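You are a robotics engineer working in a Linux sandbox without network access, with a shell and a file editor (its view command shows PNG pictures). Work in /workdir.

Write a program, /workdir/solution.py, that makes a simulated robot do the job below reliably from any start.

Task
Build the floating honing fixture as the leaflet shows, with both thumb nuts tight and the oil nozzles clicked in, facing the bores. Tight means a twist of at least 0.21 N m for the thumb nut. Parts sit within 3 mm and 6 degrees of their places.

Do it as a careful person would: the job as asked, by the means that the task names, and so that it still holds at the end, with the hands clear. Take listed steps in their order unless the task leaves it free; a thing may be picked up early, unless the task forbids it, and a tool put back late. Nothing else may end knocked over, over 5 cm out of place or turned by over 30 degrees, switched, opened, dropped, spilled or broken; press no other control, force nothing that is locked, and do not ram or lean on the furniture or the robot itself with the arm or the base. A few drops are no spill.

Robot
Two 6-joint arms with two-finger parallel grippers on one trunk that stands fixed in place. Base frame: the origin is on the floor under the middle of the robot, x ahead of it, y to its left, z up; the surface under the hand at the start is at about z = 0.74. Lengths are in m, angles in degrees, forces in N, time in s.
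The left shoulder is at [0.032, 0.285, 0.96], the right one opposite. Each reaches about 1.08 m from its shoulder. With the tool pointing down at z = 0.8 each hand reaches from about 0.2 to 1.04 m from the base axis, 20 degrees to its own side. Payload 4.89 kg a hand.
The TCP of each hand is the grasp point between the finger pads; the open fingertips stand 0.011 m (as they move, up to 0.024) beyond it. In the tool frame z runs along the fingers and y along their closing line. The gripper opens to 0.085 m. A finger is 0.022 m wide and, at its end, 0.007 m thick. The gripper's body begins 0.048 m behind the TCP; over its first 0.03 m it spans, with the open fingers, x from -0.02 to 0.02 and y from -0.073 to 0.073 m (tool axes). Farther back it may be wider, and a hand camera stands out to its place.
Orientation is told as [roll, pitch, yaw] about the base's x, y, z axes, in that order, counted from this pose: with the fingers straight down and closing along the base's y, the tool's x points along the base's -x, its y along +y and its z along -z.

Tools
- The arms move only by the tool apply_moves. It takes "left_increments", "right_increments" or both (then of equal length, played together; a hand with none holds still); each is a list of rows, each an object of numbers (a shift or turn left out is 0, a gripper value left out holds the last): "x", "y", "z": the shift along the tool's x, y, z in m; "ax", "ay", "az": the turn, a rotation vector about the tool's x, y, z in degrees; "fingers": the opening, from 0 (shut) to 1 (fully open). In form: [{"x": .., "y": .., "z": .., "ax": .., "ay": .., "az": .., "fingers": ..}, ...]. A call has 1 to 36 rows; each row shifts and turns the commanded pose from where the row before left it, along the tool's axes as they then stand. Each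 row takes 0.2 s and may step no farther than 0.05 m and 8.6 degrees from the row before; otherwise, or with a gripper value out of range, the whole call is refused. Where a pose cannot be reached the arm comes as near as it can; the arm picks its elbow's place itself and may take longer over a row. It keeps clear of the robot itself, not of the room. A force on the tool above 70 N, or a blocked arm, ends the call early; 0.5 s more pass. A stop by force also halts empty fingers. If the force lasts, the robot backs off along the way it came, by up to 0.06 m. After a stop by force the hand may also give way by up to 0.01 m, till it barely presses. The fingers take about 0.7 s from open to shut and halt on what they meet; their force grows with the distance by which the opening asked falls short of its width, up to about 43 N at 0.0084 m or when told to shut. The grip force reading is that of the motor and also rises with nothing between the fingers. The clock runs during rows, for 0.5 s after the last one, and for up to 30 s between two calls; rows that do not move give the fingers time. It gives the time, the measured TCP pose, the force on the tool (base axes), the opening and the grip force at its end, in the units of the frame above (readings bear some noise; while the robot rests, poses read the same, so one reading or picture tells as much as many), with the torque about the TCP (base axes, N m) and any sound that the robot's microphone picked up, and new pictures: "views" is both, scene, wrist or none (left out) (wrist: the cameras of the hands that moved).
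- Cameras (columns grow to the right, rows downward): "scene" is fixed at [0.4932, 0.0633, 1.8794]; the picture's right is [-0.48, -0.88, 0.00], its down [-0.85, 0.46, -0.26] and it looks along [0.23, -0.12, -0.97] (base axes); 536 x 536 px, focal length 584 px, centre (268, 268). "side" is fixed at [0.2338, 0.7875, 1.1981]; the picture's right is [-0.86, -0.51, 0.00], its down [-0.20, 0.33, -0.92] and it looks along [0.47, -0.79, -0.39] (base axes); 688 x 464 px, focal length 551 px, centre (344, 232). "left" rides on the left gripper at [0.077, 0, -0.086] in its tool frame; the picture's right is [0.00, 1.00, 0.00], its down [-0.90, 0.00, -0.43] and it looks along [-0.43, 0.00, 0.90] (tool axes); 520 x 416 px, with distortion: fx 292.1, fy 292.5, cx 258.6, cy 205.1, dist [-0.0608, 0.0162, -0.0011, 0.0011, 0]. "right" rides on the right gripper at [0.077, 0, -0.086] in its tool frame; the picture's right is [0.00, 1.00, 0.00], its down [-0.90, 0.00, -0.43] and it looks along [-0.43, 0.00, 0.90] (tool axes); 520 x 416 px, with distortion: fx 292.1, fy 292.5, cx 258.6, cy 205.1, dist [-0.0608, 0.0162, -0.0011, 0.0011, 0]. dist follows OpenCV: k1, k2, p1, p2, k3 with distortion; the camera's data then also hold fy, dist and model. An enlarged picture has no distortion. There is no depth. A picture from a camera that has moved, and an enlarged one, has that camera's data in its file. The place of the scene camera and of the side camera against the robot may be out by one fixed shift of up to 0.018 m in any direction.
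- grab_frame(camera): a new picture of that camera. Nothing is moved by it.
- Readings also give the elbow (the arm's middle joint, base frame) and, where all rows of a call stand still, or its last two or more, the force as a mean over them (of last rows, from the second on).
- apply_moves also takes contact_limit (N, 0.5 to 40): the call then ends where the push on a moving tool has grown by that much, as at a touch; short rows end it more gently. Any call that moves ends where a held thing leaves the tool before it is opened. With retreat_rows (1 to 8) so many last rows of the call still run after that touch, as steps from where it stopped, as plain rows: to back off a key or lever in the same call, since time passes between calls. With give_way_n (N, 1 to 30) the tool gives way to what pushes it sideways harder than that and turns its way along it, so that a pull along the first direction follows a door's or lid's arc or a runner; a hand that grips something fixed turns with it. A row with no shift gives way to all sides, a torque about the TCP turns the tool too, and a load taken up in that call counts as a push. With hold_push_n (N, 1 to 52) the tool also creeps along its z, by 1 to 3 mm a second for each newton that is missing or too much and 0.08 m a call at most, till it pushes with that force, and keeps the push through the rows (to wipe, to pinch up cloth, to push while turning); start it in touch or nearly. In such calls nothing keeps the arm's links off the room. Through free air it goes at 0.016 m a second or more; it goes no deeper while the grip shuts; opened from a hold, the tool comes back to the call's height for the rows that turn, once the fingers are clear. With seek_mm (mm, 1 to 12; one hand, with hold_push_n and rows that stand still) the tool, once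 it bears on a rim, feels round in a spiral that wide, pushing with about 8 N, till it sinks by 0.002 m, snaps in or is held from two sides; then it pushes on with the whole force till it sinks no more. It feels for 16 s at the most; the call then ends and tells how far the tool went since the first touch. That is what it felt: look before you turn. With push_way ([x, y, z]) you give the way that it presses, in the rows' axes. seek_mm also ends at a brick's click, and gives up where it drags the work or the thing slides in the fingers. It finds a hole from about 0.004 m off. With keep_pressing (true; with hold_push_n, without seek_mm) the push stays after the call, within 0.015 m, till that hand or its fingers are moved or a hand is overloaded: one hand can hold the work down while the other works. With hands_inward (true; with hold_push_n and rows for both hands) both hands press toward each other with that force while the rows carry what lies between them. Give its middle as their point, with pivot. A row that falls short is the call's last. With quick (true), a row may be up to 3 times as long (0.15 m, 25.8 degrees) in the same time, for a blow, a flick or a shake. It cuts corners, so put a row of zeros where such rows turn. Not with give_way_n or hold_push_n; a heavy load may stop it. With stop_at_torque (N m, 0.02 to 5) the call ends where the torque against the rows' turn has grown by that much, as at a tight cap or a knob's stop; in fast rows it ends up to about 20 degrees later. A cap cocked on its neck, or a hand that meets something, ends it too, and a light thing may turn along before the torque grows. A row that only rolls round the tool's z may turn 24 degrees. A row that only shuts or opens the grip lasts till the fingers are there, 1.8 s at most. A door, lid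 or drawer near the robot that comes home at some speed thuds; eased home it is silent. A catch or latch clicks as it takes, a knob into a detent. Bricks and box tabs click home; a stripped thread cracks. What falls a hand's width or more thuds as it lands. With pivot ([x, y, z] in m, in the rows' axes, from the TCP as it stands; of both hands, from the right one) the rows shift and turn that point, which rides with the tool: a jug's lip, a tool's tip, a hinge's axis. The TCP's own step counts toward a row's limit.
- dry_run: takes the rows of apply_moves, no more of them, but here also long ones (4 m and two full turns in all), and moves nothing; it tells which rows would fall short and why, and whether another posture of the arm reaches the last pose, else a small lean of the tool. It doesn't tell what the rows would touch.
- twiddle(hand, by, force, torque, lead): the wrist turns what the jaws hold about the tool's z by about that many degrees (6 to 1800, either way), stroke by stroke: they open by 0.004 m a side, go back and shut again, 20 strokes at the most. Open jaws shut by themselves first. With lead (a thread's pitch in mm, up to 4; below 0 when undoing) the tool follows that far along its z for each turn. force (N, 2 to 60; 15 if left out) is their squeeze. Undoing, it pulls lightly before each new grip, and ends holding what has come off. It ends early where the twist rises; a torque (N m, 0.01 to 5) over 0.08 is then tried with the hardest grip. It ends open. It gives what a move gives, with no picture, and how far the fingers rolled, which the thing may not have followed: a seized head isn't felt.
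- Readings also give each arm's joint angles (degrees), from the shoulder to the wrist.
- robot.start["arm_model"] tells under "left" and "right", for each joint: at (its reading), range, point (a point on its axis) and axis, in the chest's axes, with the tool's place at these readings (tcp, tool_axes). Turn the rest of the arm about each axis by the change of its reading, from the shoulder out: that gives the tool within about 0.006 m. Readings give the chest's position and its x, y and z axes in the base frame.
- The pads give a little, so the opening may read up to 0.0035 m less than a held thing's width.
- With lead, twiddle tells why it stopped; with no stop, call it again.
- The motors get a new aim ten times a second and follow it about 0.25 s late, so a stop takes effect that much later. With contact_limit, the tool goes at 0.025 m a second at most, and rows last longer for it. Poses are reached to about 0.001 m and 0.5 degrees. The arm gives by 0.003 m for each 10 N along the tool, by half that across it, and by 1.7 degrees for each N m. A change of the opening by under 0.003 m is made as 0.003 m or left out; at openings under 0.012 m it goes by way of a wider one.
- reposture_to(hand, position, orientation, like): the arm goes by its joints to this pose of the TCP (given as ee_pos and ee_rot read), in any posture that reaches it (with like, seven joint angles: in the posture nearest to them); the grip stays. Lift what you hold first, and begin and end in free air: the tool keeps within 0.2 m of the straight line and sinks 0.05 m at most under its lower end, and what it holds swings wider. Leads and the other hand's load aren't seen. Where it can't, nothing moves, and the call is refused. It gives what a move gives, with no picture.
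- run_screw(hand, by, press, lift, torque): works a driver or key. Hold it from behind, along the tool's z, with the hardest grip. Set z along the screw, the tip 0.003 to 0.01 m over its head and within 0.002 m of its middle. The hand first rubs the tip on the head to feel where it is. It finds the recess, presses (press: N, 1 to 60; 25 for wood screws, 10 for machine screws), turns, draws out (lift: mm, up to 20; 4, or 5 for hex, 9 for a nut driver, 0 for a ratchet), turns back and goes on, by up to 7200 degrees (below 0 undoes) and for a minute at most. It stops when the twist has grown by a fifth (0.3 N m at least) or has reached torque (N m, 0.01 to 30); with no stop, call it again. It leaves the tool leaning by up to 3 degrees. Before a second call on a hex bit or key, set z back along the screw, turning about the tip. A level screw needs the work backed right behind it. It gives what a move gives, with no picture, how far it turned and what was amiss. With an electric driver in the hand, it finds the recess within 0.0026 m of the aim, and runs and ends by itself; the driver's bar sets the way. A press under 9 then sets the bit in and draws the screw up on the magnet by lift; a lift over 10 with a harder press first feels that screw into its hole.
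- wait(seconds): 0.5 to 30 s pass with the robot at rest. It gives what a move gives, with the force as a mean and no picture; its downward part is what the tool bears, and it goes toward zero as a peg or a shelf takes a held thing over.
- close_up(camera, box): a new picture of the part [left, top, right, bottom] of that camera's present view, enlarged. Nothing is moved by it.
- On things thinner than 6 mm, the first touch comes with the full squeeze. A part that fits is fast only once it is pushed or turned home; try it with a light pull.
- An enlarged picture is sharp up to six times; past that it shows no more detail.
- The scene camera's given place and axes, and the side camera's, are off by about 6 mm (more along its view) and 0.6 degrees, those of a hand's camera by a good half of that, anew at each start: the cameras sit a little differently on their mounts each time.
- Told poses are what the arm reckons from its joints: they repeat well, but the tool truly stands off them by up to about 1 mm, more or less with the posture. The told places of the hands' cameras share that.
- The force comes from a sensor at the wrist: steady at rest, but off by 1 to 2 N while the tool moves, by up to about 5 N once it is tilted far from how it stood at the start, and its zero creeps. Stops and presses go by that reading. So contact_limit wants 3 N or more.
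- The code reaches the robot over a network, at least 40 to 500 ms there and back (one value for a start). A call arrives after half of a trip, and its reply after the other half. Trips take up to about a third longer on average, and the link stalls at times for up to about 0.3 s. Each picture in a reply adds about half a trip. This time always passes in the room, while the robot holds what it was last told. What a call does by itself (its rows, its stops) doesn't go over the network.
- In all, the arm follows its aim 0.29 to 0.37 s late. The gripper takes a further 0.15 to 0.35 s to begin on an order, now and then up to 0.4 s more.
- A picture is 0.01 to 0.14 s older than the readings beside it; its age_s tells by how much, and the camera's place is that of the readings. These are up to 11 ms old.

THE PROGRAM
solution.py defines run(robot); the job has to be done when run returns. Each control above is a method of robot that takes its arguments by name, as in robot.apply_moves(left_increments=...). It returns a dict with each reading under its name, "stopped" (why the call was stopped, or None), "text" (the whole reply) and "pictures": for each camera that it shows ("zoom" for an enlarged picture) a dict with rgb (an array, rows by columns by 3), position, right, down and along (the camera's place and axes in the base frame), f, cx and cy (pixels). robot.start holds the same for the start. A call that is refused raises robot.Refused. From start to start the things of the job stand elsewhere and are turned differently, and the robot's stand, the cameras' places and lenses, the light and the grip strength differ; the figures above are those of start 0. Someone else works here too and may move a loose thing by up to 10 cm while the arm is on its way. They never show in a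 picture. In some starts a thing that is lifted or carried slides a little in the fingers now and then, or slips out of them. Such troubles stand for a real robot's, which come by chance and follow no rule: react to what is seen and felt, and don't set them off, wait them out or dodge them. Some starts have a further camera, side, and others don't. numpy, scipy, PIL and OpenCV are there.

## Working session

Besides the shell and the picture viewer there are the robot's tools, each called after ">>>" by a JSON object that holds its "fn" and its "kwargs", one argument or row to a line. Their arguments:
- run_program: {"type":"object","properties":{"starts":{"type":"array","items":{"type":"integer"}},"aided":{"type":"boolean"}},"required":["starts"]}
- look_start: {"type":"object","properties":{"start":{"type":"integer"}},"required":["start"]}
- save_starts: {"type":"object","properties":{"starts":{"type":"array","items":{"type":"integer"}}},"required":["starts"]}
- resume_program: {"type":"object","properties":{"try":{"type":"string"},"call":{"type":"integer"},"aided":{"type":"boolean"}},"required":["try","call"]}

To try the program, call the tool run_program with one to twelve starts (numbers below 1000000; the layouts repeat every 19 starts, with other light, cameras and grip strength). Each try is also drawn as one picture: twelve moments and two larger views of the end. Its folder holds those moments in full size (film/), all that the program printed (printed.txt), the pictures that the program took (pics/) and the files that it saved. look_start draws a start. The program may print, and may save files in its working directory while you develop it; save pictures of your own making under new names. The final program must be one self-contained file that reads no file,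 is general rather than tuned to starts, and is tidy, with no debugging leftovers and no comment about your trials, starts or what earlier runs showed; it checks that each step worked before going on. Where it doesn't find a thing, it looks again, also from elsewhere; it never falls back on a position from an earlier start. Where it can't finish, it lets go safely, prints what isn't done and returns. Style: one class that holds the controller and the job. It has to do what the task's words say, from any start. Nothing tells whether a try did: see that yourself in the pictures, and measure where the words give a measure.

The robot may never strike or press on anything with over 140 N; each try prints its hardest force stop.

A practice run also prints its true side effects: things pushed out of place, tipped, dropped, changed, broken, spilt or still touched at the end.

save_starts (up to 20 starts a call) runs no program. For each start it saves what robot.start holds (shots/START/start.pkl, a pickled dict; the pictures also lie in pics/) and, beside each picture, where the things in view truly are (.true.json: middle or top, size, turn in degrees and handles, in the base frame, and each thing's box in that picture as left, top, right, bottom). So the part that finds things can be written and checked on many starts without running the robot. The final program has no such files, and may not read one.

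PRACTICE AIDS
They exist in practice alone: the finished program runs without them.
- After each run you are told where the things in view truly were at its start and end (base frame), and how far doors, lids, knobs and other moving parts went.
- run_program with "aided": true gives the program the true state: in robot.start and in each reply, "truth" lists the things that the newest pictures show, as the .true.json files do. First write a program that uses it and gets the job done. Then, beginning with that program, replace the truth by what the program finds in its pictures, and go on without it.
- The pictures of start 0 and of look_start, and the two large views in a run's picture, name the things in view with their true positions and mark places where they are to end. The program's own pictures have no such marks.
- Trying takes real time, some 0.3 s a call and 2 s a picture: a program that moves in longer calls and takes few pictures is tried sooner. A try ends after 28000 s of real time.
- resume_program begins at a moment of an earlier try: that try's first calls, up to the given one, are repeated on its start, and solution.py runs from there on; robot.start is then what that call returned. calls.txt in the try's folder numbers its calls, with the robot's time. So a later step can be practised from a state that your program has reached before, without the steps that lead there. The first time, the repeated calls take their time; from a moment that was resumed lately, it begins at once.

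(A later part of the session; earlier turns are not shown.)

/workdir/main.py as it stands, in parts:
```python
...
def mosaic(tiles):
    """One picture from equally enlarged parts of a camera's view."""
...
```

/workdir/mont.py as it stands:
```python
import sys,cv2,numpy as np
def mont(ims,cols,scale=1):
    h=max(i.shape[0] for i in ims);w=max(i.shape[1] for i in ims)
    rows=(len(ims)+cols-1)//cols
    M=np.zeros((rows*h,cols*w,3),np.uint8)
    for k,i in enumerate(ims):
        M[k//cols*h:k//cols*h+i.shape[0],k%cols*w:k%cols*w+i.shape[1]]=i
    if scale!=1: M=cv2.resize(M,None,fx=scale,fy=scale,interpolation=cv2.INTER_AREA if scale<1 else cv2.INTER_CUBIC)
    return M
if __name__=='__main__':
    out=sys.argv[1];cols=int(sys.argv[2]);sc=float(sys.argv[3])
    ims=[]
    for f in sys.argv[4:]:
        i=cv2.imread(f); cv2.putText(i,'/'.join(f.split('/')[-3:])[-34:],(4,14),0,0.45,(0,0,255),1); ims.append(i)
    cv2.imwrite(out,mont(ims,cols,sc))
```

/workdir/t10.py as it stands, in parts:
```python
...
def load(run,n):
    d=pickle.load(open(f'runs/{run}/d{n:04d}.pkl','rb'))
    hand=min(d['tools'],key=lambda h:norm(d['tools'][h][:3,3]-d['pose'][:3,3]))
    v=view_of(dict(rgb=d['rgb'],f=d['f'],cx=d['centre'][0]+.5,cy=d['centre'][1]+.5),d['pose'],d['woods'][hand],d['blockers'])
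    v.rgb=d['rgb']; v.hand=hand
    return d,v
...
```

```bash
cd /workdir && sed -n 331,641p src/5_job.py
```

```text
    def loose(self, kind=None):
        return [thing for thing in self.things if thing.loose and kind in (None, thing.kind)]

    def plan_aside(self, part, patience=2):
        """The grip that moves a part to a free spot, or else one of the parts that are in its way."""
        others = sorted(near(without(self.loose(), part), centre_of(part), 150),
                        key=lambda other: distance(solids_of([other]), cloud_of(part)[::9]).min())
        covers = [other for other in others if lies_on(other, part)]
        ground = self.ground(part)
        plans = [plan_of(pick.cost + 7 * (1 + part.moves), hand, part, pick)
                 for hand in HANDS if not covers for pick in self.pick_options(hand, part, ground).values()]
        for other in (covers or others[:4]) if patience else ():
            if not plans and (covers or any(self.pick_options(hand, part, self.ground(part, other)) for hand in HANDS)):
                plans = [Record(**{**vars(plan), "cost": plan.cost + 7}) for plan in self.plan_aside(other, patience - 1)]
        if not plans and not covers and part.kind == "bridge":
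            plans = [plan for hand in HANDS for plan in self.plan_drags(hand, part, ground)]
        return sorted(plans, key=lambda plan: plan.cost)[:1]

    def plan_drags(self, hand, part, ground):
        """The clear ways to slide the bridge, where it cannot be lifted, over the table toward an arm."""
        shoulder, cloud, plans = self.shoulders[hand], cloud_of(part)[::7], []
        picks = grip_options(shoulder, dragging_grips(), part.pose, ground).values()
        for pick, way in product(sorted(picks, key=lambda each: each.cost)[:3], spokes(48)):
            for drag in np.arange(20, 241, 20)[:, None] * way:
                gain = norm(centre_of(part) - shoulder) - norm(centre_of(part) + drag - shoulder)
                if gain < 5 or heights_over(ground.easy, cloud + drag).min() < -2:
                    break
                if access(shoulder, shifted(pick.tool, drag), pick.grip.width, ground)[0] == np.inf:
                    break
                plans.append(plan_of(60 + pick.cost - gain / 8, hand, part, pick, drag=drag))
        return plans

    def plan_direct(self, part, places):
        """The grips after which a part can go to one of the places without being set down."""
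        ground, plans = self.ground(part), []
        if any(lies_on(other, part) for other in near(without(self.loose(), part), centre_of(part), 100)):
            return plans
        for hand in HANDS:
            picks = self.pick_options(hand, part, ground)
            for place in places if picks else ():
                lying = part.kind == "nozzle" and not upright(part.pose)
                puts = self.put_options(self.other(hand) if lying else hand, part.kind, place, ground)
                if lying:
                    keys = [key for key in picks if key[0] == "stem" and abs(key[1]) <= 20 and 30 <= key[2] <= 46 and not key[-1]]
                    meetings = [(picks[key], self.meeting(hand, inverse(picks[key].grip.pose), 14, puts)) for key in keys]
                    pairs = [(pick, meeting.cost / 2) for pick, meeting in meetings if meeting]
                else:
                    pairs = [(picks[key], puts[key].cost) for key in picks.keys() & puts.keys()]
                plans += [plan_of(pick.cost + 2 * cost, hand, part, pick, place) for pick, cost in pairs]
        return plans

    def put_options(self, hand, kind, place, ground):
        grips = [grip for grip in standing_grips(kind) if kind != "thumb nut" or grip.key[0] == 0]
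        return grip_options(self.shoulders[hand], grips, self.plate.pose @ place, ground, STEPS[kind].depth + 8)

    def plan(self, kind, places):
        """The next grip on the way to bringing a part of this kind to one of the places."""
        on_plate = [part for part in self.loose() if lies_on(part, self.plate)]
        if any(part.kind != kind for part in on_plate):
            plans = [plan for part in on_plate if part.kind != kind for plan in self.plan_aside(part)]
        elif lacking(self.things, kind) and self.covers():
            plans = self.plan_aside(self.covers()[0])
        else:
            parts = on_plate or self.loose(kind)
            plans = [plan for part in parts for plan in self.plan_direct(part, places)]
            ground = self.ground(*parts)
            if not plans and not any(self.put_options(hand, kind, place, ground) for hand in HANDS for place in places):
                spot = (self.plate.pose @ places[0])[:3, 3]
                parts = near(without(self.loose(), *parts), spot, 100)
            if min((plan.cost for plan in plans), default=np.inf) > 9:
                plans += [plan for part in parts for plan in self.plan_aside(part)]
        if not plans:
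            raise RuntimeError(f"no {kind} can be gripped")
        return min(plans, key=lambda plan: plan.cost)

    def meeting(self, giver, grip, width, puts):
        """Where the giver holds out a nozzle so that the other hand can take it by one of the puts' grips."""
        taker, best = self.other(giver), None
        side = np.sign(self.shoulders[taker][1])
        for put in sorted(puts.values(), key=lambda option: option.cost):
            if best and put.cost > best.cost or not hands_clear(grip @ put.grip.pose, width, put.grip.width):
                continue
            for yaw, lean in product((0, -25, 25), (45, 30, 60)):
                pose = frame((620, 0, self.table + 130), yaw * Z) @ spin(X, -side * lean)
                pose = pose @ spin(Z, side * 90 - heading(grip[2, :3])) @ frame(-55 * Z)
                give, take = pose @ inverse(grip), pose @ put.grip.pose
                cost = 2 * put.cost + abs(yaw) / 25 + abs(lean - 45) / 15
                cost += strain(self.shoulders[giver], give) + strain(self.shoulders[taker], take)
                if max(give[2, 2], take[2, 2]) < -0.45 and cost < (best.cost if best else np.inf):
                    best = Record(cost=cost, tool=give, grip=put.grip)
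        return best

    def free_spot(self, hand):
        """A tool pose that sets the held part down on a clear spot which both arms reach."""
        hold, shoulder, ground = self.holds[hand], self.shoulders[hand], self.ground()
        kind, tool = hold.part.kind, self.tool(hand)
        pose = levelled(kind, tool @ hold.grip, self.table, hold.up)
        tips = carry(pose @ inverse(hold.grip), hand_clouds(hold.width, hold.width + 9)[0])[:, 2].min()
        pose = shifted(pose, max(0, self.table + 1 - tips) * Z - carry(pose, SHAPES[kind].middle) * (1, 1, 0))
        room = cv2.distanceTransform((ground.tight < self.table + 1).astype(np.uint8), cv2.DIST_L2, 3)
        footprint, choices = carry(pose, SHAPES[kind].cloud[::23]), []
        for turn, spot in product(range(0, 360, 30), grid(range(530, 780, 20), spread(300, 20))):
            gap = pixel_values(room, map_cells(carry(frame(spot, turn * Z), footprint)), 0).min()
            if gap > 22:
                far = max(norm((spot - each)[:2]) for each in self.shoulders.values())
                goal = frame(spot, turn * Z) @ pose @ inverse(hold.grip)
                cost = max(0, 55 - gap) / 6 + max(0, far - 800) / 15 + norm((spot - tool[:3, 3])[:2]) / 200
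                choices.append((cost + norm(turn_of(inverse(tool) @ goal)) / 120, goal))
        best = Record(cost=np.inf)
        for cost, goal in sorted(choices, key=lambda choice: choice[0]):
            if cost < best.cost:
                effort, opening = access(shoulder, goal, hold.width, ground)
                best = min(best, Record(cost=cost + effort, tool=goal, opening=opening), key=lambda each: each.cost)
        if best.cost == np.inf:
            raise RuntimeError("there is no free spot on the table")
        return best

    def put_option(self, hand, target):
        """The best tool pose that brings the held part to a target."""
        hold, ground, tool = self.holds[hand], self.ground(), self.tool(hand)
        options, depth = [], STEPS[hold.part.kind].depth
        for pose in twins(hold.part.kind, target):
            goal = pose @ inverse(hold.grip)
            cost, opening = access(self.shoulders[hand], shifted(goal, 1.5 * Z), hold.width, ground, depth)
            options.append(Record(cost=cost + norm(turn_of(inverse(tool) @ goal)) / 60, tool=goal, opening=opening))
        best = min(options, key=lambda option: option.cost)
        if best.cost == np.inf:
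            raise RuntimeError(f"the {hold.part.kind} cannot be put in as it is held")
        return best

    # ---- Handling -----------------------------------------------------------------------------

    def close_on(self, hand, part, grip):
        opening = self.opening(hand)
        self.set_opening(hand, 0)
        if abs(self.opening(hand) + 1 - grip.width) > 4.5:
            self.set_opening(hand, opening)
            raise RuntimeError(f"the {hand} hand has missed the {part.kind}")
        self.holds[hand] = Record(part=part, grip=inverse(self.tool(hand)) @ part.pose, width=grip.width, up=grip.up)

    def grasp(self, hand, part, pick):
        self.set_opening(hand, pick.opening)
        self.reach(hand, shifted(pick.tool, 35 * Z), within=1.0, stride=15)
        if self.move(hand, pick.tool, stride=4, contact_limit=6) and self.tool(hand)[2, 3] > pick.tool[2, 3] + 2:
            raise RuntimeError(f"the fingers met something beside the {part.kind}")
        self.close_on(hand, part, pick.grip)

    def let_go(self, hand, opening, height=HOVER):
        hold, self.holds[hand] = self.holds[hand], None
        hold.part.pose = self.tool(hand) @ hold.grip
        self.set_opening(hand, opening)
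        self.rise(hand, height)
        self.set_opening(hand, FULL_OPENING)

    def set_aside(self, hand):
        part, spot = self.holds[hand].part, self.free_spot(hand)
        self.travel(hand, shifted(spot.tool, 25 * Z))
        self.move(hand, shifted(spot.tool, -6 * Z), stride=3, contact_limit=4)
        self.let_go(hand, spot.opening)
        part.pose = levelled(part.kind, part.pose, self.table)
        part.moves += 1

    def drag(self, hand, way, opening):
        start = self.tool(hand)
        self.move(hand, shifted(start, 2 * Z), shifted(start, way + 2 * Z), stride=5, contact_limit=15)
        self.move(hand, shifted(self.tool(hand), -2 * Z))
        self.let_go(hand, opening)

    def fetch(self, kind, places):
        """Ends with a part of this kind in a hand, gripped so that it can go to one of the places."""
        seen = None
        for _ in range(16):
            plan = self.plan(kind, places)
            hand, part, hover = plan.hand, plan.part, shifted(plan.pick.tool, HOVER * Z)
            if seen is not part or self.miss(hand, hover) > 30:
                self.travel(hand, hover)
                self.set_opening(hand, FULL_OPENING)
                self.inspect(hand, part)
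                seen = part
                continue
            self.grasp(hand, part, plan.pick)
            if plan.drag is not None:
                self.drag(hand, plan.drag, plan.pick.opening)
            else:
                self.rise(hand, 25)
                if plan.place is not None:
                    return hand, plan.place
                self.set_aside(hand)
            if part.kind == "bridge" and any(lacking(self.things, each) for each in PART_COUNTS):
                self.survey()
            seen = None
        raise RuntimeError(f"no good grip on the {kind} was found")

    def hand_over(self, giver, place):
        """Passes a nozzle, held by its stem, to the other hand, which takes it by the head."""
        taker, hold = self.other(giver), self.holds[giver]
        self.inspect_hold(giver)
        meeting = self.meeting(giver, hold.grip, hold.width, self.put_options(taker, "nozzle", place, self.ground()))
        if not meeting:
            raise RuntimeError("the nozzle cannot be passed on as it is held")
        self.travel(giver, meeting.tool)
        self.travel(taker, self.tool(giver) @ hold.grip @ meeting.grip.pose @ frame(-55 * Z))
        self.set_opening(taker, FULL_OPENING)
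        self.inspect_hold(giver, taker)
        hold.part.pose = self.tool(giver) @ hold.grip
        tool = hold.part.pose @ meeting.grip.pose
        self.set_opening(taker, 34)
        self.reach(taker, tool @ frame(-35 * Z), within=1.0, stride=10)
        self.reach(taker, tool, stride=4, contact_limit=6)
        self.close_on(taker, hold.part, meeting.grip)
        self.holds[giver], self.holds[taker].up = None, unit(Y + Z)
        self.set_opening(giver, 34)
        self.reach(giver, self.tool(giver) @ frame(-80 * Z), stride=15)
        return taker

    def lower_in(self, hand, kind, place):
        """Lines the held part up over its place and lowers it as far as it goes by itself."""
        step, put = STEPS[kind], self.put_option(hand, self.plate_poses[hand] @ place)
        self.travel(hand, shifted(put.tool, (step.depth + 16) * Z))
        for _ in range(3):
            self.inspect_hold(hand)
            put = self.put_option(hand, self.inspect_plate(hand) @ place)
            self.reach(hand, shifted(put.tool, (step.depth + 5) * Z), within=0.6, stride=8)
            self.move(hand, shifted(put.tool, -3.5 * Z), stride=2.5, contact_limit=9)
            if self.tool(hand)[2, 3] < put.tool[2, 3] + step.rest:
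                return put
            self.rise(hand, put.tool[2, 3] + step.depth + 16 - self.tool(hand)[2, 3])
        raise RuntimeError(f"the {kind} does not go in")

    def screw_down(self, hand):
        """Starts a nut on its stud and runs it down, till it has twice stood the twist."""
        self.play(hand, [{"az": 10.0}] * 9, hold_push_n=5)
        self.holds[hand], stops = None, 0
        for _ in range(8):
            stopped = self.call("twiddle", hand=hand, by=900, torque=NUT_TORQUE, lead=NUT_PITCH)
            stops = stops + 1 if "torque" in (stopped or "") else 0
            if stops == 2:
                self.rise(hand, HOVER)
                return
        raise RuntimeError("the thumb nut does not come tight")

    def click_in(self, hand, put):
        """Presses a nozzle, ever harder, till it is heard to take."""
        for force in (14, 19, 24, 30, 37, 44, 51, 51):
            self.play(hand, [{}] * 8, hold_push_n=force)
            if "snap" in self.readings["text"] or "click" in self.readings["text"]:
                self.let_go(hand, put.opening, put.tool[2, 3] + HOVER - self.tool(hand)[2, 3])
                return
        raise RuntimeError("the nozzle does not click in")

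    # ---- The job ------------------------------------------------------------------------------

    def open_places(self, kind):
        taken = [thing.place for thing in self.things if thing.kind == kind and not thing.loose]
        return without(STEPS[kind].places, *taken)

    def fit_part(self, kind):
        """Brings a part of this kind to one of its open places and makes it fast there."""
        hand, place = self.fetch(kind, self.open_places(kind))
        part = self.holds[hand].part
        if kind == "nozzle" and not upright(part.pose):
            hand = self.hand_over(hand, place)
        put = self.lower_in(hand, kind, place)
        if kind == "thumb nut":
            self.screw_down(hand)
        elif kind == "nozzle":
            self.click_in(hand, put)
        else:
            self.let_go(hand, put.opening)
        self.inspect_seat(hand, part, place)

    def clear_hands(self):
        """Draws the hands out of whatever they were at, sets down what they hold and parks them."""
        for hand in sorted(HANDS, key=lambda each: bool(self.holds[each])):
            tool = self.tool(hand)
            if not self.holds[hand] and norm(tool[:3, 3] - self.tool(self.other(hand))[:3, 3]) < 150:
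                self.reach(hand, tool @ frame(-60 * Z), stride=15)
            if self.holds[hand]:
                self.set_aside(hand)
            self.park(hand)
            self.set_opening(hand, FULL_OPENING)

    def persist(self, action, *arguments):
        """Does a step. After a mishap it clears the hands, looks at the table anew and tries again."""
        for attempt in range(TRIES):
            try:
                if attempt:
                    self.clear_hands()
                if attempt and action != self.get_bearings:
                    self.survey()
                return action(*arguments)
            except RuntimeError as mishap:
                print(f"Mishap: {mishap}.")
        raise RuntimeError("too many mishaps")

    def build(self):
        try:
            self.persist(self.get_bearings)
            for kind in STEPS:
                while self.open_places(kind):
                    self.persist(self.fit_part, kind)
            print("The fixture is built.")
        except RuntimeError:
            missing = [f"{len(self.open_places(kind))} x {kind}" for kind in STEPS if self.open_places(kind)]
            print("Not fitted:", ", ".join(missing))
        self.clear_hands()


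def run(robot):
    FixtureBuilder(robot).build()
```

```bash
cd /workdir && cat devwrap.py dv.py t7.py t10.py; cat t3.py | head -40
```

```text
"""Development-only logging wrapper."""
import numpy as np, pickle, time, cv2, traceback
np.set_printoptions(precision=1,suppress=True,linewidth=220)
def wrap(Base,G):
    LOG=open('log.txt','w'); turn_of=G['turn_of']; inverse=G['inverse']; SH=G['SHAPES']
    def ps(p): return f"{p[:3,3]} tilt{G['angle_between'](p[:3,2],[0,0,np.sign(p[2,2]) or 1]):.1f} yaw{G['heading'](p[:3,0]):.1f}"
    def d(a,b): w=inverse(a)@b; return f"{w[:3,3]}{turn_of(w)}"
    class Dev(Base):
        n=0; depth=0; calls=0; pics=0
        def log(s,*a): print(f"[{s.calls} {s.readings['t']:.0f}s]"+' '*s.depth,*a,file=LOG,flush=True)
        def call(s,control,**k):
            s.calls+=1
            try: return Base.call(s,control,**k)
            finally:
                r=s.readings; h=k.get('hand') or ('left' if 'left_increments' in k else 'right')
                if r['stopped'] and 'changed by as much' not in r['stopped'] or control!='apply_moves' or 'hold_push_n' in k or 'heard' in r['text']:
                    extra=[l for l in r['text'].split('\n') if not l.startswith(('left_','right_','t:','chest','left joints','right joints'))]
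                    s.log('  ~',control,{a:b for a,b in k.items() if 'incr' not in a},r[h+'_ee_pos'],'F',r[h+'_force'],'T',r[h+'_torque'],'op',r[h+'_opening'],' | '.join(extra).replace('the force on the tool changed by as much as was asked; the commanded pose now lies on the row\'s line, as far along as the tool got','touch')[:400])
        def close_up(s,cam,box):
            s.calls+=1; p=Base.close_up(s,cam,box); s.last=p; return p
        def hand_view(s,hand,points=None):
            v=Base.hand_view(s,hand,points); v.rgb=s.last['rgb']; s.view=v; return v
        def snap(s,tag,items):
            v=s.view; im=v.rgb[:,:,::-1].copy()
            for kind,pose in items:
                P,T=G['visible_edges'](SH[kind],pose,v)
                if len(P):
                    for u in G['project'](v,G['carry'](pose,P)): cv2.circle(im,(int(round(u[0])),int(round(u[1]))),0,(0,255,0),-1)
            cv2.putText(im,f"{s.calls} {tag}",(4,14),0,.5,(0,0,255),1)
            cv2.imwrite(f'd{s.calls:04d}_{tag.replace(" ","_")}.jpg',im)
            pickle.dump(dict(rgb=v.rgb,pose=v.pose,f=v.f,centre=v.centre,blockers=v.blockers,items=items,tag=tag,table=s.table,tools={h:s.tool(h) for h in G['HANDS']},woods=s.woods),open(f'd{s.calls:04d}.pkl','wb'))
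            return ' '.join(f"{k[:3]}={x:.2f}" for k,x in G['judge'](SH[items[0][0]],items[0][1],[v]).items())
        def checkpoint(s,**more):
            s.log('CHECKPOINT',s.calls)
            pickle.dump(dict({k:v for k,v in vars(s).items() if k not in('robot','view','last')},**more),open(f'ck{s.calls}.pkl','wb'))
        @classmethod
        def resumed(C,robot,path):
            s=C.__new__(C); vars(s).update(pickle.load(open(path,'rb'))); s.robot=robot; s.readings.update(robot.start)
            for t in s.things:
                if hasattr(t,'place'): t.place=[p for p in G['STEPS'][t.kind].places if np.allclose(p,t.place)][0]
            return s
        def finish_log(s):
            s.log('cpu %.0f'%time.process_time())
        def calibrate(s,hand):
            Base.calibrate(s,hand); s.log('calib',hand,d(np.eye(4),s.corrections[hand]),'plate',ps(s.plate_poses[hand]))
        def get_bearings(s):
            if getattr(s,'beared',0): return
            Base.get_bearings(s); s.beared=1; s.log('lack',{k:G['lacking'](s.things,k) for k in G['PART_COUNTS'] if G['lacking'](s.things,k)})
        def survey(s,*a,**k):
            Base.survey(s,*a,**k); s.log('survey',[(t.kind,*G['centre_of'](t).round().astype(int).tolist(),round(float(t.pose[2,2]),1)) for t in s.things if t.loose])
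        def inspect(s,hand,part,*a,**k):
            old=part.pose
            try: return Base.inspect(s,hand,part,*a,**k)
            finally: s.log('inspect',hand,part.kind,ps(part.pose),'moved',part.pose[:3,3]-old[:3,3],s.snap('see '+part.kind,[(part.kind,part.pose)]))
        def inspect_seat(s,hand,part,place):
            old=G['turned_to_match']; got=[]
            def spy(*a): got.append(old(*a)); return got[-1]
            G['turned_to_match']=spy
            try: return Base.inspect_seat(s,hand,part,place)
            finally:
                G['turned_to_match']=old
                if got: s.log('SEAT',hand,part.kind,ps(inverse(s.plate_poses[hand]@place)@got[0]),s.snap('seat '+part.kind,[(part.kind,got[0])]))
        def inspect_hold(s,hand,*a):
            h=s.holds[hand]; old=h.grip
            try: return Base.inspect_hold(s,hand,*a)
            finally: s.log('hold',h.part.kind,'shift',h.grip[:3,3]-old[:3,3],turn_of(h.grip@inverse(old)),s.snap('hold '+h.part.kind,[(h.part.kind,s.tool(hand)@h.grip)]))
        def inspect_plate(s,hand):
            p=Base.inspect_plate(s,hand); s.log('plate',d(s.plate_poses[hand],p),s.snap('plate',[('plate',p)])); return p
        def grasp(s,hand,part,pick):
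            s.log('GRASP',hand,part.kind,pick.grip.key,'cost %.1f'%pick.cost,'open',pick.opening); Base.grasp(s,hand,part,pick)
        def close_on(s,hand,part,grip):
            try: return Base.close_on(s,hand,part,grip)
            finally: s.log('closed %.1f of %.1f'%(s.opening(hand),grip.width),'F',s.readings[hand+'_force'],s.readings[hand+'_gripper_force'])
        def lower_in(s,hand,kind,place):
            put=Base.lower_in(s,hand,kind,place); s.log('IN',kind,'off',s.tool(hand)[:3,3]-put.tool[:3,3],'cost %.1f'%put.cost,ps(put.tool),'F',s.readings[hand+'_force']); return put
        def set_aside(s,hand):
            part=s.holds[hand].part; Base.set_aside(s,hand); s.log('ASIDE',part.kind,ps(part.pose))
        def fit_part(s,step):
            s.checkpoint()
            try: return Base.fit_part(s,step)
            except RuntimeError as e: s.log('!!!',e); raise
        def clear_hands(s):
            try: return Base.clear_hands(s)
            except RuntimeError as e: s.log('!!! clear',e); raise
    return Dev
from main import *
import pickle,time
from mont import mont
np.set_printoptions(precision=2,suppress=True,linewidth=200)
def draw(rgb,view,items,scale=1):
    im=cv2.resize(rgb[:,:,::-1].copy(),None,fx=scale,fy=scale,interpolation=cv2.INTER_CUBIC)
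    for shape,pose in items:
        P,T=visible_edges(shape,pose,view)
        if len(P):
            for u in (project(view,carry(pose,P))+.5)*scale-.5:
                cv2.circle(im,(int(round(u[0])),int(round(u[1]))),0 if scale<2 else 1,(0,255,0),-1)
    return im
def show(r): return f"{r.pose[:3,3]} tilt {angle_between(r.pose[:3,2],Z):.1f} yaw {heading(r.pose[:3,0]):.1f} sup {r.support:.2f} col {r.colour:.2f} sight {r.sight:.2f}"
from dv import *
from t3 import truth
import sys,glob
KIND={'bronze guide sleeve':'guide sleeve','brass float ring':'float ring','black nest':'nest','raw bushing':'bushing','spacer sleeve':'spacer','blue clamp bridge':'bridge','thumb nut':'thumb nut','oil nozzle':'nozzle'}
SH={'left':np.array([60,420,960.]),'right':np.array([60,-420,960.])}
def prep(s):
    m=mosaic(pickle.load(open(glob.glob(f'runs/00[67]_start{s}/log.pkl')[0],'rb')))
    w=wood_chroma(m['rgb']); v=view_of(m,told_pose(m),w)
    P=find_plate(v,740)[0].pose
    P=frame((*P[:2,3],760),Z*heading(P[:3,0]))
    fit(SHAPES['plate'],P,[v],[.01]*6,4,mount_slack=[15,15,15,.6,.6,.6])
    plate=Record(kind='plate',pose=P,loose=False)
    T=[plate]+find_surroundings(v,plate)
    return m,v,T+find_loose_parts(v,T,740)
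if __name__=='__main__':
  W={}
  for s in range(19,38):
    t=time.time(); m,v,T=prep(s); G=truth(s); W[s]=T
    E=[]
    for p in T:
        if p.loose:
            C=np.array([x['centre'] for x in G if KIND[x['name']]==p.kind]+[(0,0,0)])*1000
            c=centre_of(p); E.append((p.kind,(C-c)[np.argmin(norm(C-c))]))
    med=np.median([e for k,e in E],0)
    print(s,'%.1fs'%(time.time()-t),[t.kind for t in T if not t.loose][1:],'lack',{k:lacking(T,k) for k in PART_COUNTS if lacking(T,k)},med,[(k,(e-med).round()) for k,e in E if norm(e-med)>(15 if k=='nozzle' else 6)])
  pickle.dump(W,open('worlds.pkl','wb'))
from dv import *
def load(run,n):
    d=pickle.load(open(f'runs/{run}/d{n:04d}.pkl','rb'))
    hand=min(d['tools'],key=lambda h:norm(d['tools'][h][:3,3]-d['pose'][:3,3]))
    v=view_of(dict(rgb=d['rgb'],f=d['f'],cx=d['centre'][0]+.5,cy=d['centre'][1]+.5),d['pose'],d['woods'][hand],d['blockers'])
    v.rgb=d['rgb']; v.hand=hand
    return d,v
if __name__=='__main__':
    ims=[]
    for n in (291,312,62,403):
        d,v=load('009_start14',n); kind,pose=d['items'][0]; sh=SHAPES[kind]
        print(n,kind,judge(sh,pose,[v]))
        if kind=='nozzle':
            f=fit(sh,levelled(kind,pose,d['table']),[v],[3,3,.05,.05,.05,3],3.0,np.eye(4)); print(show(f))
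            ims.append(draw(v.rgb,v,[(sh,f.pose)]))
        else:
            for z in (-6,-4,-2,0,2,4):
                p=frame((*pose[:2,3],(760 if kind=='spacer' else 748)+z))
                ray=pose[:3,3]-v.pose[:3,3]; p[:2,3]+=ray[:2]*(p[2,3]-pose[2,3])/ray[2]
                f=fit(sh,p,[v],[2,2,.05,.5,.5,3],2.0); print('  ',z,show(f))
                if z==0: ims.append(draw(v.rgb,v,[(sh,f.pose)]))
    cv2.imwrite('v/m1.png',np.vstack([np.hstack(ims[:2]),np.hstack(ims[2:])]))
from geo import *
from mont import mont
import json,glob
def truth(s):
    T={}
    for f in glob.glob(f'shots/{s%19}/pics/*.true.json'):
        for t in json.load(open(f))['things']: T[(t['name'],tuple(t['centre']))]=t
    return list(T.values())
def mosaic(L):
    f=L[0]['f']; cx=max(p['cx'] for p in L); cy=max(p['cy'] for p in L)
    n=int(np.ceil(cx-min(p['cx'] for p in L)))+536
    M=np.zeros((n,n,3),np.uint8)
    for p in L:
        x=int(round(cx-p['cx'])); y=int(round(cy-p['cy'])); M[y:y+536,x:x+536]=p['rgb'][:n-y,:n-x]
    return dict(L[0],rgb=M,cx=cx,cy=cy)
if __name__=='__main__':
    I=[];J=[]
    for s in range(19,31):
        m=mosaic(pickle.load(open(f'runs/006_start{s}/log.pkl','rb')))
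        im=rect(m,cam(m),np.eye(4),(0.35,1.3),(-0.7,0.7),0.001,z=0.756)
        I.append(cv2.resize(im,None,fx=.36,fy=.36,interpolation=cv2.INTER_AREA)[:,:,::-1])
        l=np.log(cv2.GaussianBlur(im.astype(np.float32),(0,0),0.8)+4)
        a=l[...,0]-l[...,1]; b=l[...,1]-l[...,2]; v=l[...,1]
        c=(slice(300,750),slice(250,1150)); a0,b0,v0=np.median(a[c]),np.median(b[c]),np.median(v[c])
        if s in (19,21,25,28):
            J.append(np.clip(np.dstack([128+(b-b0)*250,128+(v-v0)*60,128+(a-a0)*400]),0,255).astype(np.uint8)[150:800,200:1200])
        print(s,np.round([a0,b0,v0],2),np.round(np.percentile(a[c]-a0,[10,90]),2),np.round(np.percentile(b[c]-b0,[10,90]),2),np.round(np.percentile(v[c]-v0,[10,90]),2))
    cv2.imwrite('v/a.png',mont(I,3)); cv2.imwrite('v/b.png',mont(J,2,0.8))
```

```bash
cd /workdir && cut -c1-260 runs/010_start43/log.txt | grep -v "^\[.*plate \[" | sed -n 1,400p | grep -n -B6 -A6 '!!!' | cut -c1-250
```

```text
7-[61 123s] IN guide sleeve off [-0.2 -0.   1.1] cost 0.1 [810.4 137.9 783. ] tilt0.2 yaw90.0 F [0.7, 0.3, 0.3]
8-[65 128s] SEAT left guide sleeve [ 0.2 -0.2  0.5] tilt0.4 yaw-0.1 sup=0.96 col=0.96 sig=0.78 mer=0.93
9-[65 128s] CHECKPOINT 65
10-[67 131s] inspect left guide sleeve [917.4  29.2 740. ] tilt0.0 yaw-0.0 moved [ 1.5  1.2 -0.2] sup=0.85 col=0.96 sig=0.99 mer=0.83
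11-[67 131s] GRASP left guide sleeve (-10, 13.3, 0, 0) cost 4.4 open 51.0
12-[72 141s] closed 50.4 of 37.0 F [-0.3, 0.3, -0.3] 0.1
13:[72 141s] !!! the left hand has missed the guide sleeve
14-[85 153s] survey [('bridge', 932, 389, 767, 1.0), ('nozzle', 640, 132, 747, 0.1), ('nozzle', 822, -380, 751, 0.0), ('float ring', 1117, 384, 750, 1.0), ('float ring', 802, 540, 749, 1.0), ('guide sleeve', 919, 29, 750, 1.0), ('nest', 944, 161, 750
15-[85 153s] CHECKPOINT 85
16-[88 165s] inspect left guide sleeve [920.3  29.5 740. ] tilt0.0 yaw-0.0 moved [ 1.3  0.8 -0.1] sup=0.86 col=0.96 sig=0.98 mer=0.84
17-[88 165s] GRASP left guide sleeve (-20, 3, 0, 0) cost 3.1 open 51.0
18-[93 173s] closed 36.7 of 37.0 F [0.3, 0.8, -0.2] 40.3
19-[101 189s] ASIDE guide sleeve [690.1 -60.  740. ] tilt0.0 yaw-0.0
20-[103 191s] inspect left guide sleeve [690.8 -59.6 740. ] tilt0.0 yaw-0.0 moved [0.7 0.4 0. ] sup=0.89 col=0.96 sig=1.00 mer=0.87
21-[103 191s] GRASP left guide sleeve (0, 13.3, 0, 0) cost 1.1 open 51.0
22-[107 198s] closed 36.7 of 37.0 F [-0.1, 0.7, 0.2] 40.0
23-[112 204s] hold guide sleeve shift [0.6 1.3 0.4] [-0.1 -0.1 -0. ] sup=0.93 col=0.96 sig=0.99 mer=0.90
24-[119 210s] hold guide sleeve shift [-2.5  0.2 -0.4] [-0.2 -7.9 -0.4] sup=0.93 col=0.96 sig=0.99 mer=0.91
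25:[120 210s] !!! the guide sleeve cannot be put in as it is held
26-[127 223s] ASIDE guide sleeve [691.2 -60.3 740. ] tilt0.0 yaw-29.8
27-[138 230s] survey [('bridge', 933, 389, 766, 1.0), ('nozzle', 640, 132, 747, 0.1), ('nozzle', 822, -382, 747, 0.0), ('float ring', 1117, 384, 749, 1.0), ('float ring', 802, 540, 749, 1.0), ('guide sleeve', 688, -60, 750, 1.0), ('nest', 944, 161, 7
28-[138 230s] CHECKPOINT 138
29-[141 241s] inspect left guide sleeve [690.6 -59.9 740. ] tilt0.0 yaw0.0 moved [ 2.4  0.7 -0.3] sup=0.89 col=0.96 sig=1.00 mer=0.86
30-[141 241s] GRASP left guide sleeve (0, 13.3, 0, 0) cost 1.1 open 51.0
31-[145 249s] closed 36.7 of 37.0 F [-0.3, 0.4, -0.2] 39.3
--
117-[387 843s]   ~ twiddle {'hand': 'right', 'by': 900, 'torque': 0.3, 'lead': 1.25} [0.8102, 0.0079, 0.8469] F [-0.4, 0.4, 0.1] T [-0.06, -0.05, 0.0] op 0.0473 fingers rolled: 0.0 | strokes: 2 | stopped: the twist at the wrist rose to the torque ask
118-[389 845s] SEAT right thumb nut [ 1.1 -0.2 -0.4] tilt1.1 yaw0.1 sup=0.83 col=0.98 sig=0.81 mer=0.82
119-[389 845s] CHECKPOINT 389
120-[393 851s] inspect right thumb nut [877.7 -69.9 740. ] tilt0.0 yaw0.0 moved [ 1.5  1.3 -0.3] sup=0.81 col=0.98 sig=0.83 mer=0.80
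121-[393 851s] GRASP right thumb nut (0, 7, 0, 0) cost 1.3 open 45.6
122-[398 860s] closed 44.8 of 31.6 F [0.0, 0.8, 0.8] 0.2
123:[398 860s] !!! the right hand has missed the thumb nut
124-[410 870s] survey [('nozzle', 822, -380, 750, 0.0), ('nozzle', 640, 132, 748, 0.1), ('thumb nut', 912, -26, 750, 1.0)]
125-[410 870s] CHECKPOINT 410
126-[413 880s] inspect right thumb nut [912.6 -24.2 740. ] tilt0.0 yaw-0.0 moved [ 0.2  1.4 -0.3] sup=0.83 col=0.98 sig=0.80 mer=0.82
127-[413 880s] GRASP right thumb nut (-10, 7, 0, 0) cost 3.3 open 45.6
128-[418 889s] closed 31.1 of 31.6 F [-0.3, 0.3, 0.7] 40.3
129-[426 904s] ASIDE thumb nut [689.9 -40.2 740. ] tilt0.0 yaw0.0
```

```bash
cd /workdir && grep -E "twiddle|hold_push|SEAT" runs/010_start43/log.txt | cut -c1-330 | tail -42; ls runs/010_start42 runs/010_start42/pics | head -40; tail -1 runs/010_start43/log.txt
```

```text
[65 128s] SEAT left guide sleeve [ 0.2 -0.2  0.5] tilt0.4 yaw-0.1 sup=0.96 col=0.96 sig=0.78 mer=0.93
[159 266s] SEAT left guide sleeve [ 0.3 -0.   0.9] tilt0.4 yaw-0.1 sup=0.95 col=0.96 sig=0.77 mer=0.92
[180 300s] SEAT left float ring [0.6 0.3 1.2] tilt0.5 yaw0.1 sup=0.92 col=0.95 sig=0.93 mer=0.89
[217 372s] SEAT left float ring [0.4 0.5 1.1] tilt0.5 yaw-0.0 sup=0.91 col=0.95 sig=0.93 mer=0.88
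[238 405s] SEAT left nest [ 1.2 -0.3  0.7] tilt0.4 yaw-0.4 sup=0.84 col=0.99 sig=0.95 mer=0.83
[261 444s] SEAT left nest [ 0.3 -0.2  0.1] tilt0.4 yaw0.1 sup=0.84 col=0.99 sig=0.96 mer=0.83
[281 472s] SEAT left bushing [-0.2  0.7  0.8] tilt0.6 yaw-0.1 sup=0.86 col=0.98 sig=0.92 mer=0.85
[303 511s] SEAT right bushing [0.1 0.6 0.7] tilt0.7 yaw0.1 sup=0.92 col=0.98 sig=0.95 mer=0.91
[323 554s] SEAT left spacer [0.6 0.7 1. ] tilt0.2 yaw-0.1 sup=0.77 col=0.95 sig=0.79 mer=0.74
[345 595s] SEAT right spacer [0.1 0.1 0.6] tilt0.3 yaw0.1 sup=0.83 col=0.95 sig=0.85 mer=0.80
[365 632s] SEAT left bridge [-0.3 -0.3  1.5] tilt0.6 yaw0.1 sup=0.91 col=0.99 sig=0.91 mer=0.91
[383 664s]   ~ apply_moves {'hold_push_n': 5} [0.8099, 0.0086, 0.8531] F [4.1, 0.8, 4.1] T [-0.14, 0.09, 0.03] op 0.0319 
[384 730s]   ~ twiddle {'hand': 'right', 'by': 900, 'torque': 0.3, 'lead': 1.25} [0.8101, 0.0077, 0.8496] F [-0.1, 0.9, 0.4] T [-0.11, -0.02, -0.01] op 0.0473 fingers rolled: 900.0 | strokes: 6
[385 794s]   ~ twiddle {'hand': 'right', 'by': 900, 'torque': 0.3, 'lead': 1.25} [0.8112, 0.0087, 0.8468] F [-0.3, 0.3, 0.2] T [-0.05, -0.06, -0.01] op 0.0473 fingers rolled: 900.0 | strokes: 6
[386 830s]   ~ twiddle {'hand': 'right', 'by': 900, 'torque': 0.3, 'lead': 1.25} [0.81, 0.0081, 0.8466] F [-0.2, 0.9, 0.2] T [-0.11, -0.01, -0.01] op 0.0465 fingers rolled: 248.0 | strokes: 4 | stopped: the twist at the wrist rose to the torque asked for
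[387 843s]   ~ twiddle {'hand': 'right', 'by': 900, 'torque': 0.3, 'lead': 1.25} [0.8102, 0.0079, 0.8469] F [-0.4, 0.4, 0.1] T [-0.06, -0.05, 0.0] op 0.0473 fingers rolled: 0.0 | strokes: 2 | stopped: the twist at the wrist rose to the torque asked for
[389 845s] SEAT right thumb nut [ 1.1 -0.2 -0.4] tilt1.1 yaw0.1 sup=0.83 col=0.98 sig=0.81 mer=0.82
[444 937s]   ~ apply_moves {'hold_push_n': 5} [0.8104, 0.1925, 0.8534] F [3.9, 0.6, 3.1] T [-0.18, 0.18, 0.06] op 0.0319 
[445 1002s]   ~ twiddle {'hand': 'left', 'by': 900, 'torque': 0.3, 'lead': 1.25} [0.8102, 0.192, 0.8518] F [0.9, 1.9, -0.6] T [-0.29, 0.14, 0.01] op 0.0473 fingers rolled: 900.0 | strokes: 6
[446 1068s]   ~ twiddle {'hand': 'left', 'by': 900, 'torque': 0.3, 'lead': 1.25} [0.8113, 0.1919, 0.8488] F [0.2, 1.7, -0.4] T [-0.24, 0.04, 0.02] op 0.0473 fingers rolled: 900.0 | strokes: 6
[447 1105s]   ~ twiddle {'hand': 'left', 'by': 900, 'torque': 0.3, 'lead': 1.25} [0.8102, 0.1923, 0.8482] F [0.8, 1.5, -0.9] T [-0.22, 0.12, 0.02] op 0.0473 fingers rolled: 268.0 | strokes: 4 | stopped: the twist at the wrist rose to the torque asked for
[448 1117s]   ~ twiddle {'hand': 'left', 'by': 900, 'torque': 0.3, 'lead': 1.25} [0.8103, 0.1922, 0.8482] F [0.3, 1.4, -0.2] T [-0.21, 0.05, 0.02] op 0.0473 fingers rolled: 0.0 | strokes: 2 | stopped: the twist at the wrist rose to the torque asked for
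[450 1119s] SEAT left thumb nut [ 0.3  0.8 -0.3] tilt1.5 yaw-0.1 sup=0.80 col=0.98 sig=0.81 mer=0.79
[480 1182s]   ~ apply_moves {'hold_push_n': 14} [0.8611, 0.1367, 0.8487] F [-0.1, 1.5, 13.8] T [-0.13, 0.19, 0.02] op 0.016 
[481 1185s]   ~ apply_moves {'hold_push_n': 19} [0.861, 0.1368, 0.8481] F [-0.2, 1.7, 18.5] T [-0.15, 0.21, 0.03] op 0.016 
[482 1187s]   ~ apply_moves {'hold_push_n': 24} [0.8625, 0.1368, 0.8466] F [1.6, 1.6, 23.4] T [-0.13, 0.17, 0.02] op 0.016 
[483 1190s]   ~ apply_moves {'hold_push_n': 30} [0.862, 0.1371, 0.8346] F [0.7, 1.8, 23.7] T [-0.16, 0.09, 0.03] op 0.0157 heard: snap
[488 1196s] SEAT left nozzle [-2.7 -0.2 -0.1] tilt0.4 yaw-0.3 sup=0.80 col=0.98 sig=0.78 mer=0.79
[519 1264s]   ~ apply_moves {'hold_push_n': 14} [0.8608, 0.0628, 0.8463] F [0.5, 1.7, 13.1] T [-0.19, 0.12, 0.02] op 0.016 
[520 1266s]   ~ apply_moves {'hold_push_n': 19} [0.8608, 0.0627, 0.8422] F [0.4, 1.4, 18.5] T [-0.08, 0.18, 0.03] op 0.016 heard: snap
[525 1273s] SEAT left nozzle [-0.5 -0.1 -0.5] tilt0.7 yaw-1.7 sup=0.76 col=0.98 sig=0.79 mer=0.75
runs/010_start42:
calls.txt
ck100.pkl
ck121.pkl
ck142.pkl
ck173.pkl
ck195.pkl
ck216.pkl
ck236.pkl
ck258.pkl
ck280.pkl
ck297.pkl
ck310.pkl
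ck323.pkl
ck338.pkl
ck358.pkl
ck373.pkl
ck43.pkl
ck80.pkl
d0049.pkl
d0049_see_nozzle.jpg
d0063.pkl
d0063_see_guide_sleeve.jpg
d0071.pkl
d0071_hold_guide_sleeve.jpg
d0072.pkl
d0072_plate.jpg
d0080.pkl
d0080_seat_guide_sleeve.jpg
d0082.pkl
d0082_see_guide_sleeve.jpg
d0103.pkl
d0103_see_guide_sleeve.jpg
d0112.pkl
d0112_hold_guide_sleeve.jpg
d0113.pkl
d0113_plate.jpg
d0121.pkl
d0121_seat_guide_sleeve.jpg
d0124.pkl
[528 1281s] cpu 65
```

```bash
cd /workdir && ls runs/010_start42/pics | wc -l; ls runs/010_start42/pics | head -30; cat runs/010_start42/pics/$(ls runs/010_start42/pics | grep json | sed -n 6p); grep -n -E "lack|survey|!!!" runs/010_start42/log.txt | cut -c1-600
```

```text
268
000_left.json
000_left.png
000_right.json
000_right.png
000_scene.json
000_scene.png
000_side.json
000_side.png
006_zoom.json
006_zoom.png
007_zoom.json
007_zoom.png
008_zoom.json
008_zoom.png
009_zoom.json
009_zoom.png
010_zoom.json
010_zoom.png
011_zoom.json
011_zoom.png
012_zoom.json
012_zoom.png
013_zoom.json
013_zoom.png
014_zoom.json
014_zoom.png
018_zoom.json
018_zoom.png
020_zoom.json
020_zoom.png
{"position": [0.5654, 0.0424, 1.8582], "right": [-0.0003, -1.0, 0.0], "down": [-0.9949, 0.0003, -0.1013], "along": [0.1013, 0.0, -0.9949], "f": 1399.8, "cx": 798.0, "cy": 268.0, "age_s": 0.06}3:[43 90s] lack {}
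21:[87 173s] !!! the guide sleeve has slipped out of the left hand
22:[100 185s] survey [('bridge', 864, 349, 750, 1.0), ('nozzle', 630, -40, 747, 0.1), ('nozzle', 975, -246, 748, -0.0), ('float ring', 1048, 340, 748, 1.0), ('float ring', 733, 210, 749, 1.0), ('guide sleeve', 904, 130, 749, 1.0), ('nest', 759, 382, 749, 1.0), ('nest', 919, 215, 749, 1.0), ('bushing', 967, 60, 750, 1.0), ('bushing', 637, 188, 750, 1.0), ('thumb nut', 719, 44, 750, 1.0), ('thumb nut', 770, -296, 750, 1.0), ('spacer', 782, -211, 761, 1.0), ('spacer', 944, 425, 767, 0.0)]
95:[286 493s] !!! no spacer can be gripped
96:[297 500s] survey [('bridge', 865, 349, 749, 1.0), ('nozzle', 630, -41, 749, 0.0), ('nozzle', 975, -246, 748, -0.0), ('thumb nut', 719, 44, 750, 1.0), ('thumb nut', 770, -296, 750, 1.0), ('spacer', 800, 9, 823, 1.0)]
99:[299 509s] !!! the spacer is not where it was seen
100:[310 516s] survey [('bridge', 865, 349, 749, 1.0), ('nozzle', 630, -40, 746, 0.1), ('nozzle', 975, -246, 748, -0.0), ('thumb nut', 719, 44, 750, 1.0), ('thumb nut', 770, -296, 750, 1.0), ('spacer', 800, 9, 823, 1.0)]
103:[312 525s] !!! the spacer is not where it was seen
104:[323 532s] survey [('bridge', 865, 349, 750, 1.0), ('nozzle', 630, -41, 749, 0.0), ('nozzle', 975, -246, 748, -0.0), ('thumb nut', 719, 44, 750, 1.0), ('thumb nut', 770, -296, 750, 1.0), ('spacer', 944, 425, 767, 0.0)]
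108:[327 545s] !!! no spacer can be gripped
109:[338 552s] survey [('bridge', 864, 349, 750, 1.0), ('nozzle', 630, -41, 748, 0.0), ('nozzle', 975, -246, 748, -0.0), ('thumb nut', 719, 44, 750, 1.0), ('thumb nut', 770, -296, 750, 1.0), ('spacer', 944, 425, 767, 0.0)]
114:[346 574s] !!! the left hand has missed the spacer
115:[358 582s] survey [('bridge', 865, 349, 749, 1.0), ('nozzle', 630, -40, 747, 0.1), ('nozzle', 975, -246, 748, -0.0), ('thumb nut', 719, 44, 750, 1.0), ('thumb nut', 770, -296, 750, 1.0), ('spacer', 944, 425, 767, 0.0)]
119:[362 596s] !!! no spacer can be gripped
120:[373 603s] survey [('bridge', 865, 349, 749, 1.0), ('nozzle', 630, -41, 748, 0.0), ('nozzle', 975, -246, 748, -0.0), ('thumb nut', 719, 44, 750, 1.0), ('thumb nut', 770, -296, 750, 1.0), ('spacer', 944, 425, 767, 0.0)]
123:[375 614s] !!! no spacer can be gripped
```

```bash
cd /workdir && grep -n -E "lack|survey|!!!" runs/010_start55/log.txt | cut -c1-600
```

```text
3:[42 87s] lack {}
95:[294 532s] !!! the spacer is not where it was seen
96:[305 539s] survey [('bridge', 1102, 215, 749, 1.0), ('nozzle', 660, -305, 748, 0.1), ('nozzle', 694, -95, 748, 0.0), ('thumb nut', 762, -266, 750, 1.0), ('thumb nut', 860, -445, 750, 1.0), ('spacer', 851, -195, 824, 1.0)]
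99:[308 549s] !!! no spacer can be gripped
100:[319 556s] survey [('bridge', 1102, 215, 748, 1.0), ('nozzle', 661, -305, 748, 0.1), ('nozzle', 694, -95, 748, 0.0), ('thumb nut', 762, -266, 750, 1.0), ('thumb nut', 860, -445, 750, 1.0), ('spacer', 851, -195, 824, 1.0)]
103:[321 565s] !!! the spacer is not where it was seen
104:[332 572s] survey [('bridge', 1102, 215, 748, 1.0), ('nozzle', 661, -305, 747, 0.1), ('nozzle', 694, -95, 749, 0.0), ('thumb nut', 762, -266, 750, 1.0), ('thumb nut', 860, -445, 750, 1.0), ('spacer', 851, -195, 824, 1.0)]
107:[334 580s] !!! the spacer is not where it was seen
108:[345 587s] survey [('bridge', 1102, 215, 748, 1.0), ('nozzle', 660, -305, 748, 0.1), ('nozzle', 694, -95, 748, 0.0), ('thumb nut', 762, -266, 750, 1.0), ('thumb nut', 860, -445, 750, 1.0), ('spacer', 996, -294, 764, 1.0)]
111:[347 596s] !!! the spacer is not where it was seen
112:[358 603s] survey [('bridge', 1102, 215, 748, 1.0), ('nozzle', 661, -305, 748, 0.1), ('nozzle', 694, -95, 748, 0.0), ('thumb nut', 762, -266, 750, 1.0), ('thumb nut', 860, -445, 750, 1.0), ('spacer', 996, -294, 764, 1.0)]
115:[361 614s] !!! the spacer is not where it was seen
116:[372 621s] survey [('bridge', 1102, 215, 748, 1.0), ('nozzle', 661, -304, 747, 0.1), ('nozzle', 694, -95, 748, 0.0), ('thumb nut', 762, -266, 750, 1.0), ('thumb nut', 860, -445, 750, 1.0), ('spacer', 995, -405, 764, 1.0)]
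119:[374 630s] !!! the spacer is not where it was seen
```

```bash
cd /workdir && cat > t14.py <<'EOF'
from dv import *
import json,glob,sys
def pic(run,n,name='zoom'):
    p=json.load(open(f'runs/{run}/pics/{n:03d}_{name}.json')); p['rgb']=cv2.imread(f'runs/{run}/pics/{n:03d}_{name}.png')[:,:,::-1].copy(); return p
def mosaics(run):
    """first numbers of runs of nine scene tiles"""
    sc=pic(run,0,'scene'); N=[]
    for f in sorted(glob.glob(f'runs/{run}/pics/*_zoom.json')):
        j=json.load(open(f))
        if np.allclose(j['position'],sc['position'],atol=1e-3): N.append(int(f.split('/')[-1][:3]))
    return [N[i] for i in range(0,len(N),9)]
def mos(run,n): return mosaic([pic(run,n+i) for i in range(9)])
if __name__=='__main__':
    ims=[]
    for run in ('010_start42','010_start55'):
        N=mosaics(run); print(N)
        m=mos(run,N[0]); print(m['rgb'].shape); ims.append(m['rgb'][:,:,::-1])
        cv2.imwrite(f'v/mos_{run}.png',ims[-1])
EOF
python3 t14.py
```

```text
[6, 115, 330, 343, 357, 372, 393, 409]
(1596, 1596, 3)
[6, 340, 354, 368, 381, 395, 409]Traceback (most recent call last):
  File "/workdir/t14.py", line 17, in <module>
    m=mos(run,N[0]); print(m['rgb'].shape); ims.append(m['rgb'][:,:,::-1])
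  File "/workdir/t14.py", line 12, in mos
    def mos(run,n): return mosaic([pic(run,n+i) for i in range(9)])
                                   ~~~^^^^^^^^^
  File "/workdir/t14.py", line 4, in pic
    p=json.load(open(f'runs/{run}/pics/{n:03d}_{name}.json')); p['rgb']=cv2.imread(f'runs/{run}/pics/{n:03d}_{name}.png')[:,:,::-1].copy(); return p
                ~~~~^^^^^^^^^^^^^^^^^^^^^^^^^^^^^^^^^^^^^^^^
FileNotFoundError: [Errno 2] No such file or directory: 'runs/010_start55/pics/014_zoom.json'
```

```bash
cd /workdir && ls runs/010_start55/pics | grep json | head -14; python3 - <<'EOF'
import re
s=open('/workdir/t14.py').read()
s=s.replace("return [N[i] for i in range(0,len(N),9)]","return [N[i:i+9] for i in range(0,len(N),9)]").replace("[pic(run,n+i) for i in range(9)]","[pic(run,i) for i in n]")
open('/workdir/t14.py','w').write(s)
EOF
python3 t14.py
```

```text
000_left.json
000_right.json
000_scene.json
000_side.json
006_zoom.json
007_zoom.json
008_zoom.json
009_zoom.json
010_zoom.json
011_zoom.json
012_zoom.json
013_zoom.json
015_zoom.json
018_zoom.json
[[6, 7, 8, 9, 10, 11, 12, 13, 14], [115, 116, 117, 118, 119, 120, 121, 122, 123], [330, 331, 332, 333, 334, 335, 336, 337, 338], [343, 344, 345, 346, 347, 348, 349, 350, 351], [357, 358, 359, 360, 361, 362, 363, 364, 365], [372, 373, 374, 375, 376, 377, 378, 379, 380], [393, 394, 395, 396, 397, 398, 399, 400, 401], [409, 410, 411, 412, 413, 414, 415, 416, 417]]
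(1596, 1596, 3)
[[6, 7, 8, 9, 10, 11, 12, 13, 15], [340, 341, 342, 343, 344, 345, 346, 347, 348], [354, 355, 356, 357, 358, 359, 360, 361, 362], [368, 369, 370, 371, 372, 373, 374, 375, 376], [381, 382, 383, 384, 385, 386, 387, 388, 389], [395, 396, 397, 398, 399, 400, 401, 402, 403], [409, 410, 411, 412, 413, 414, 415, 416, 417]]
(1596, 1596, 3)
```

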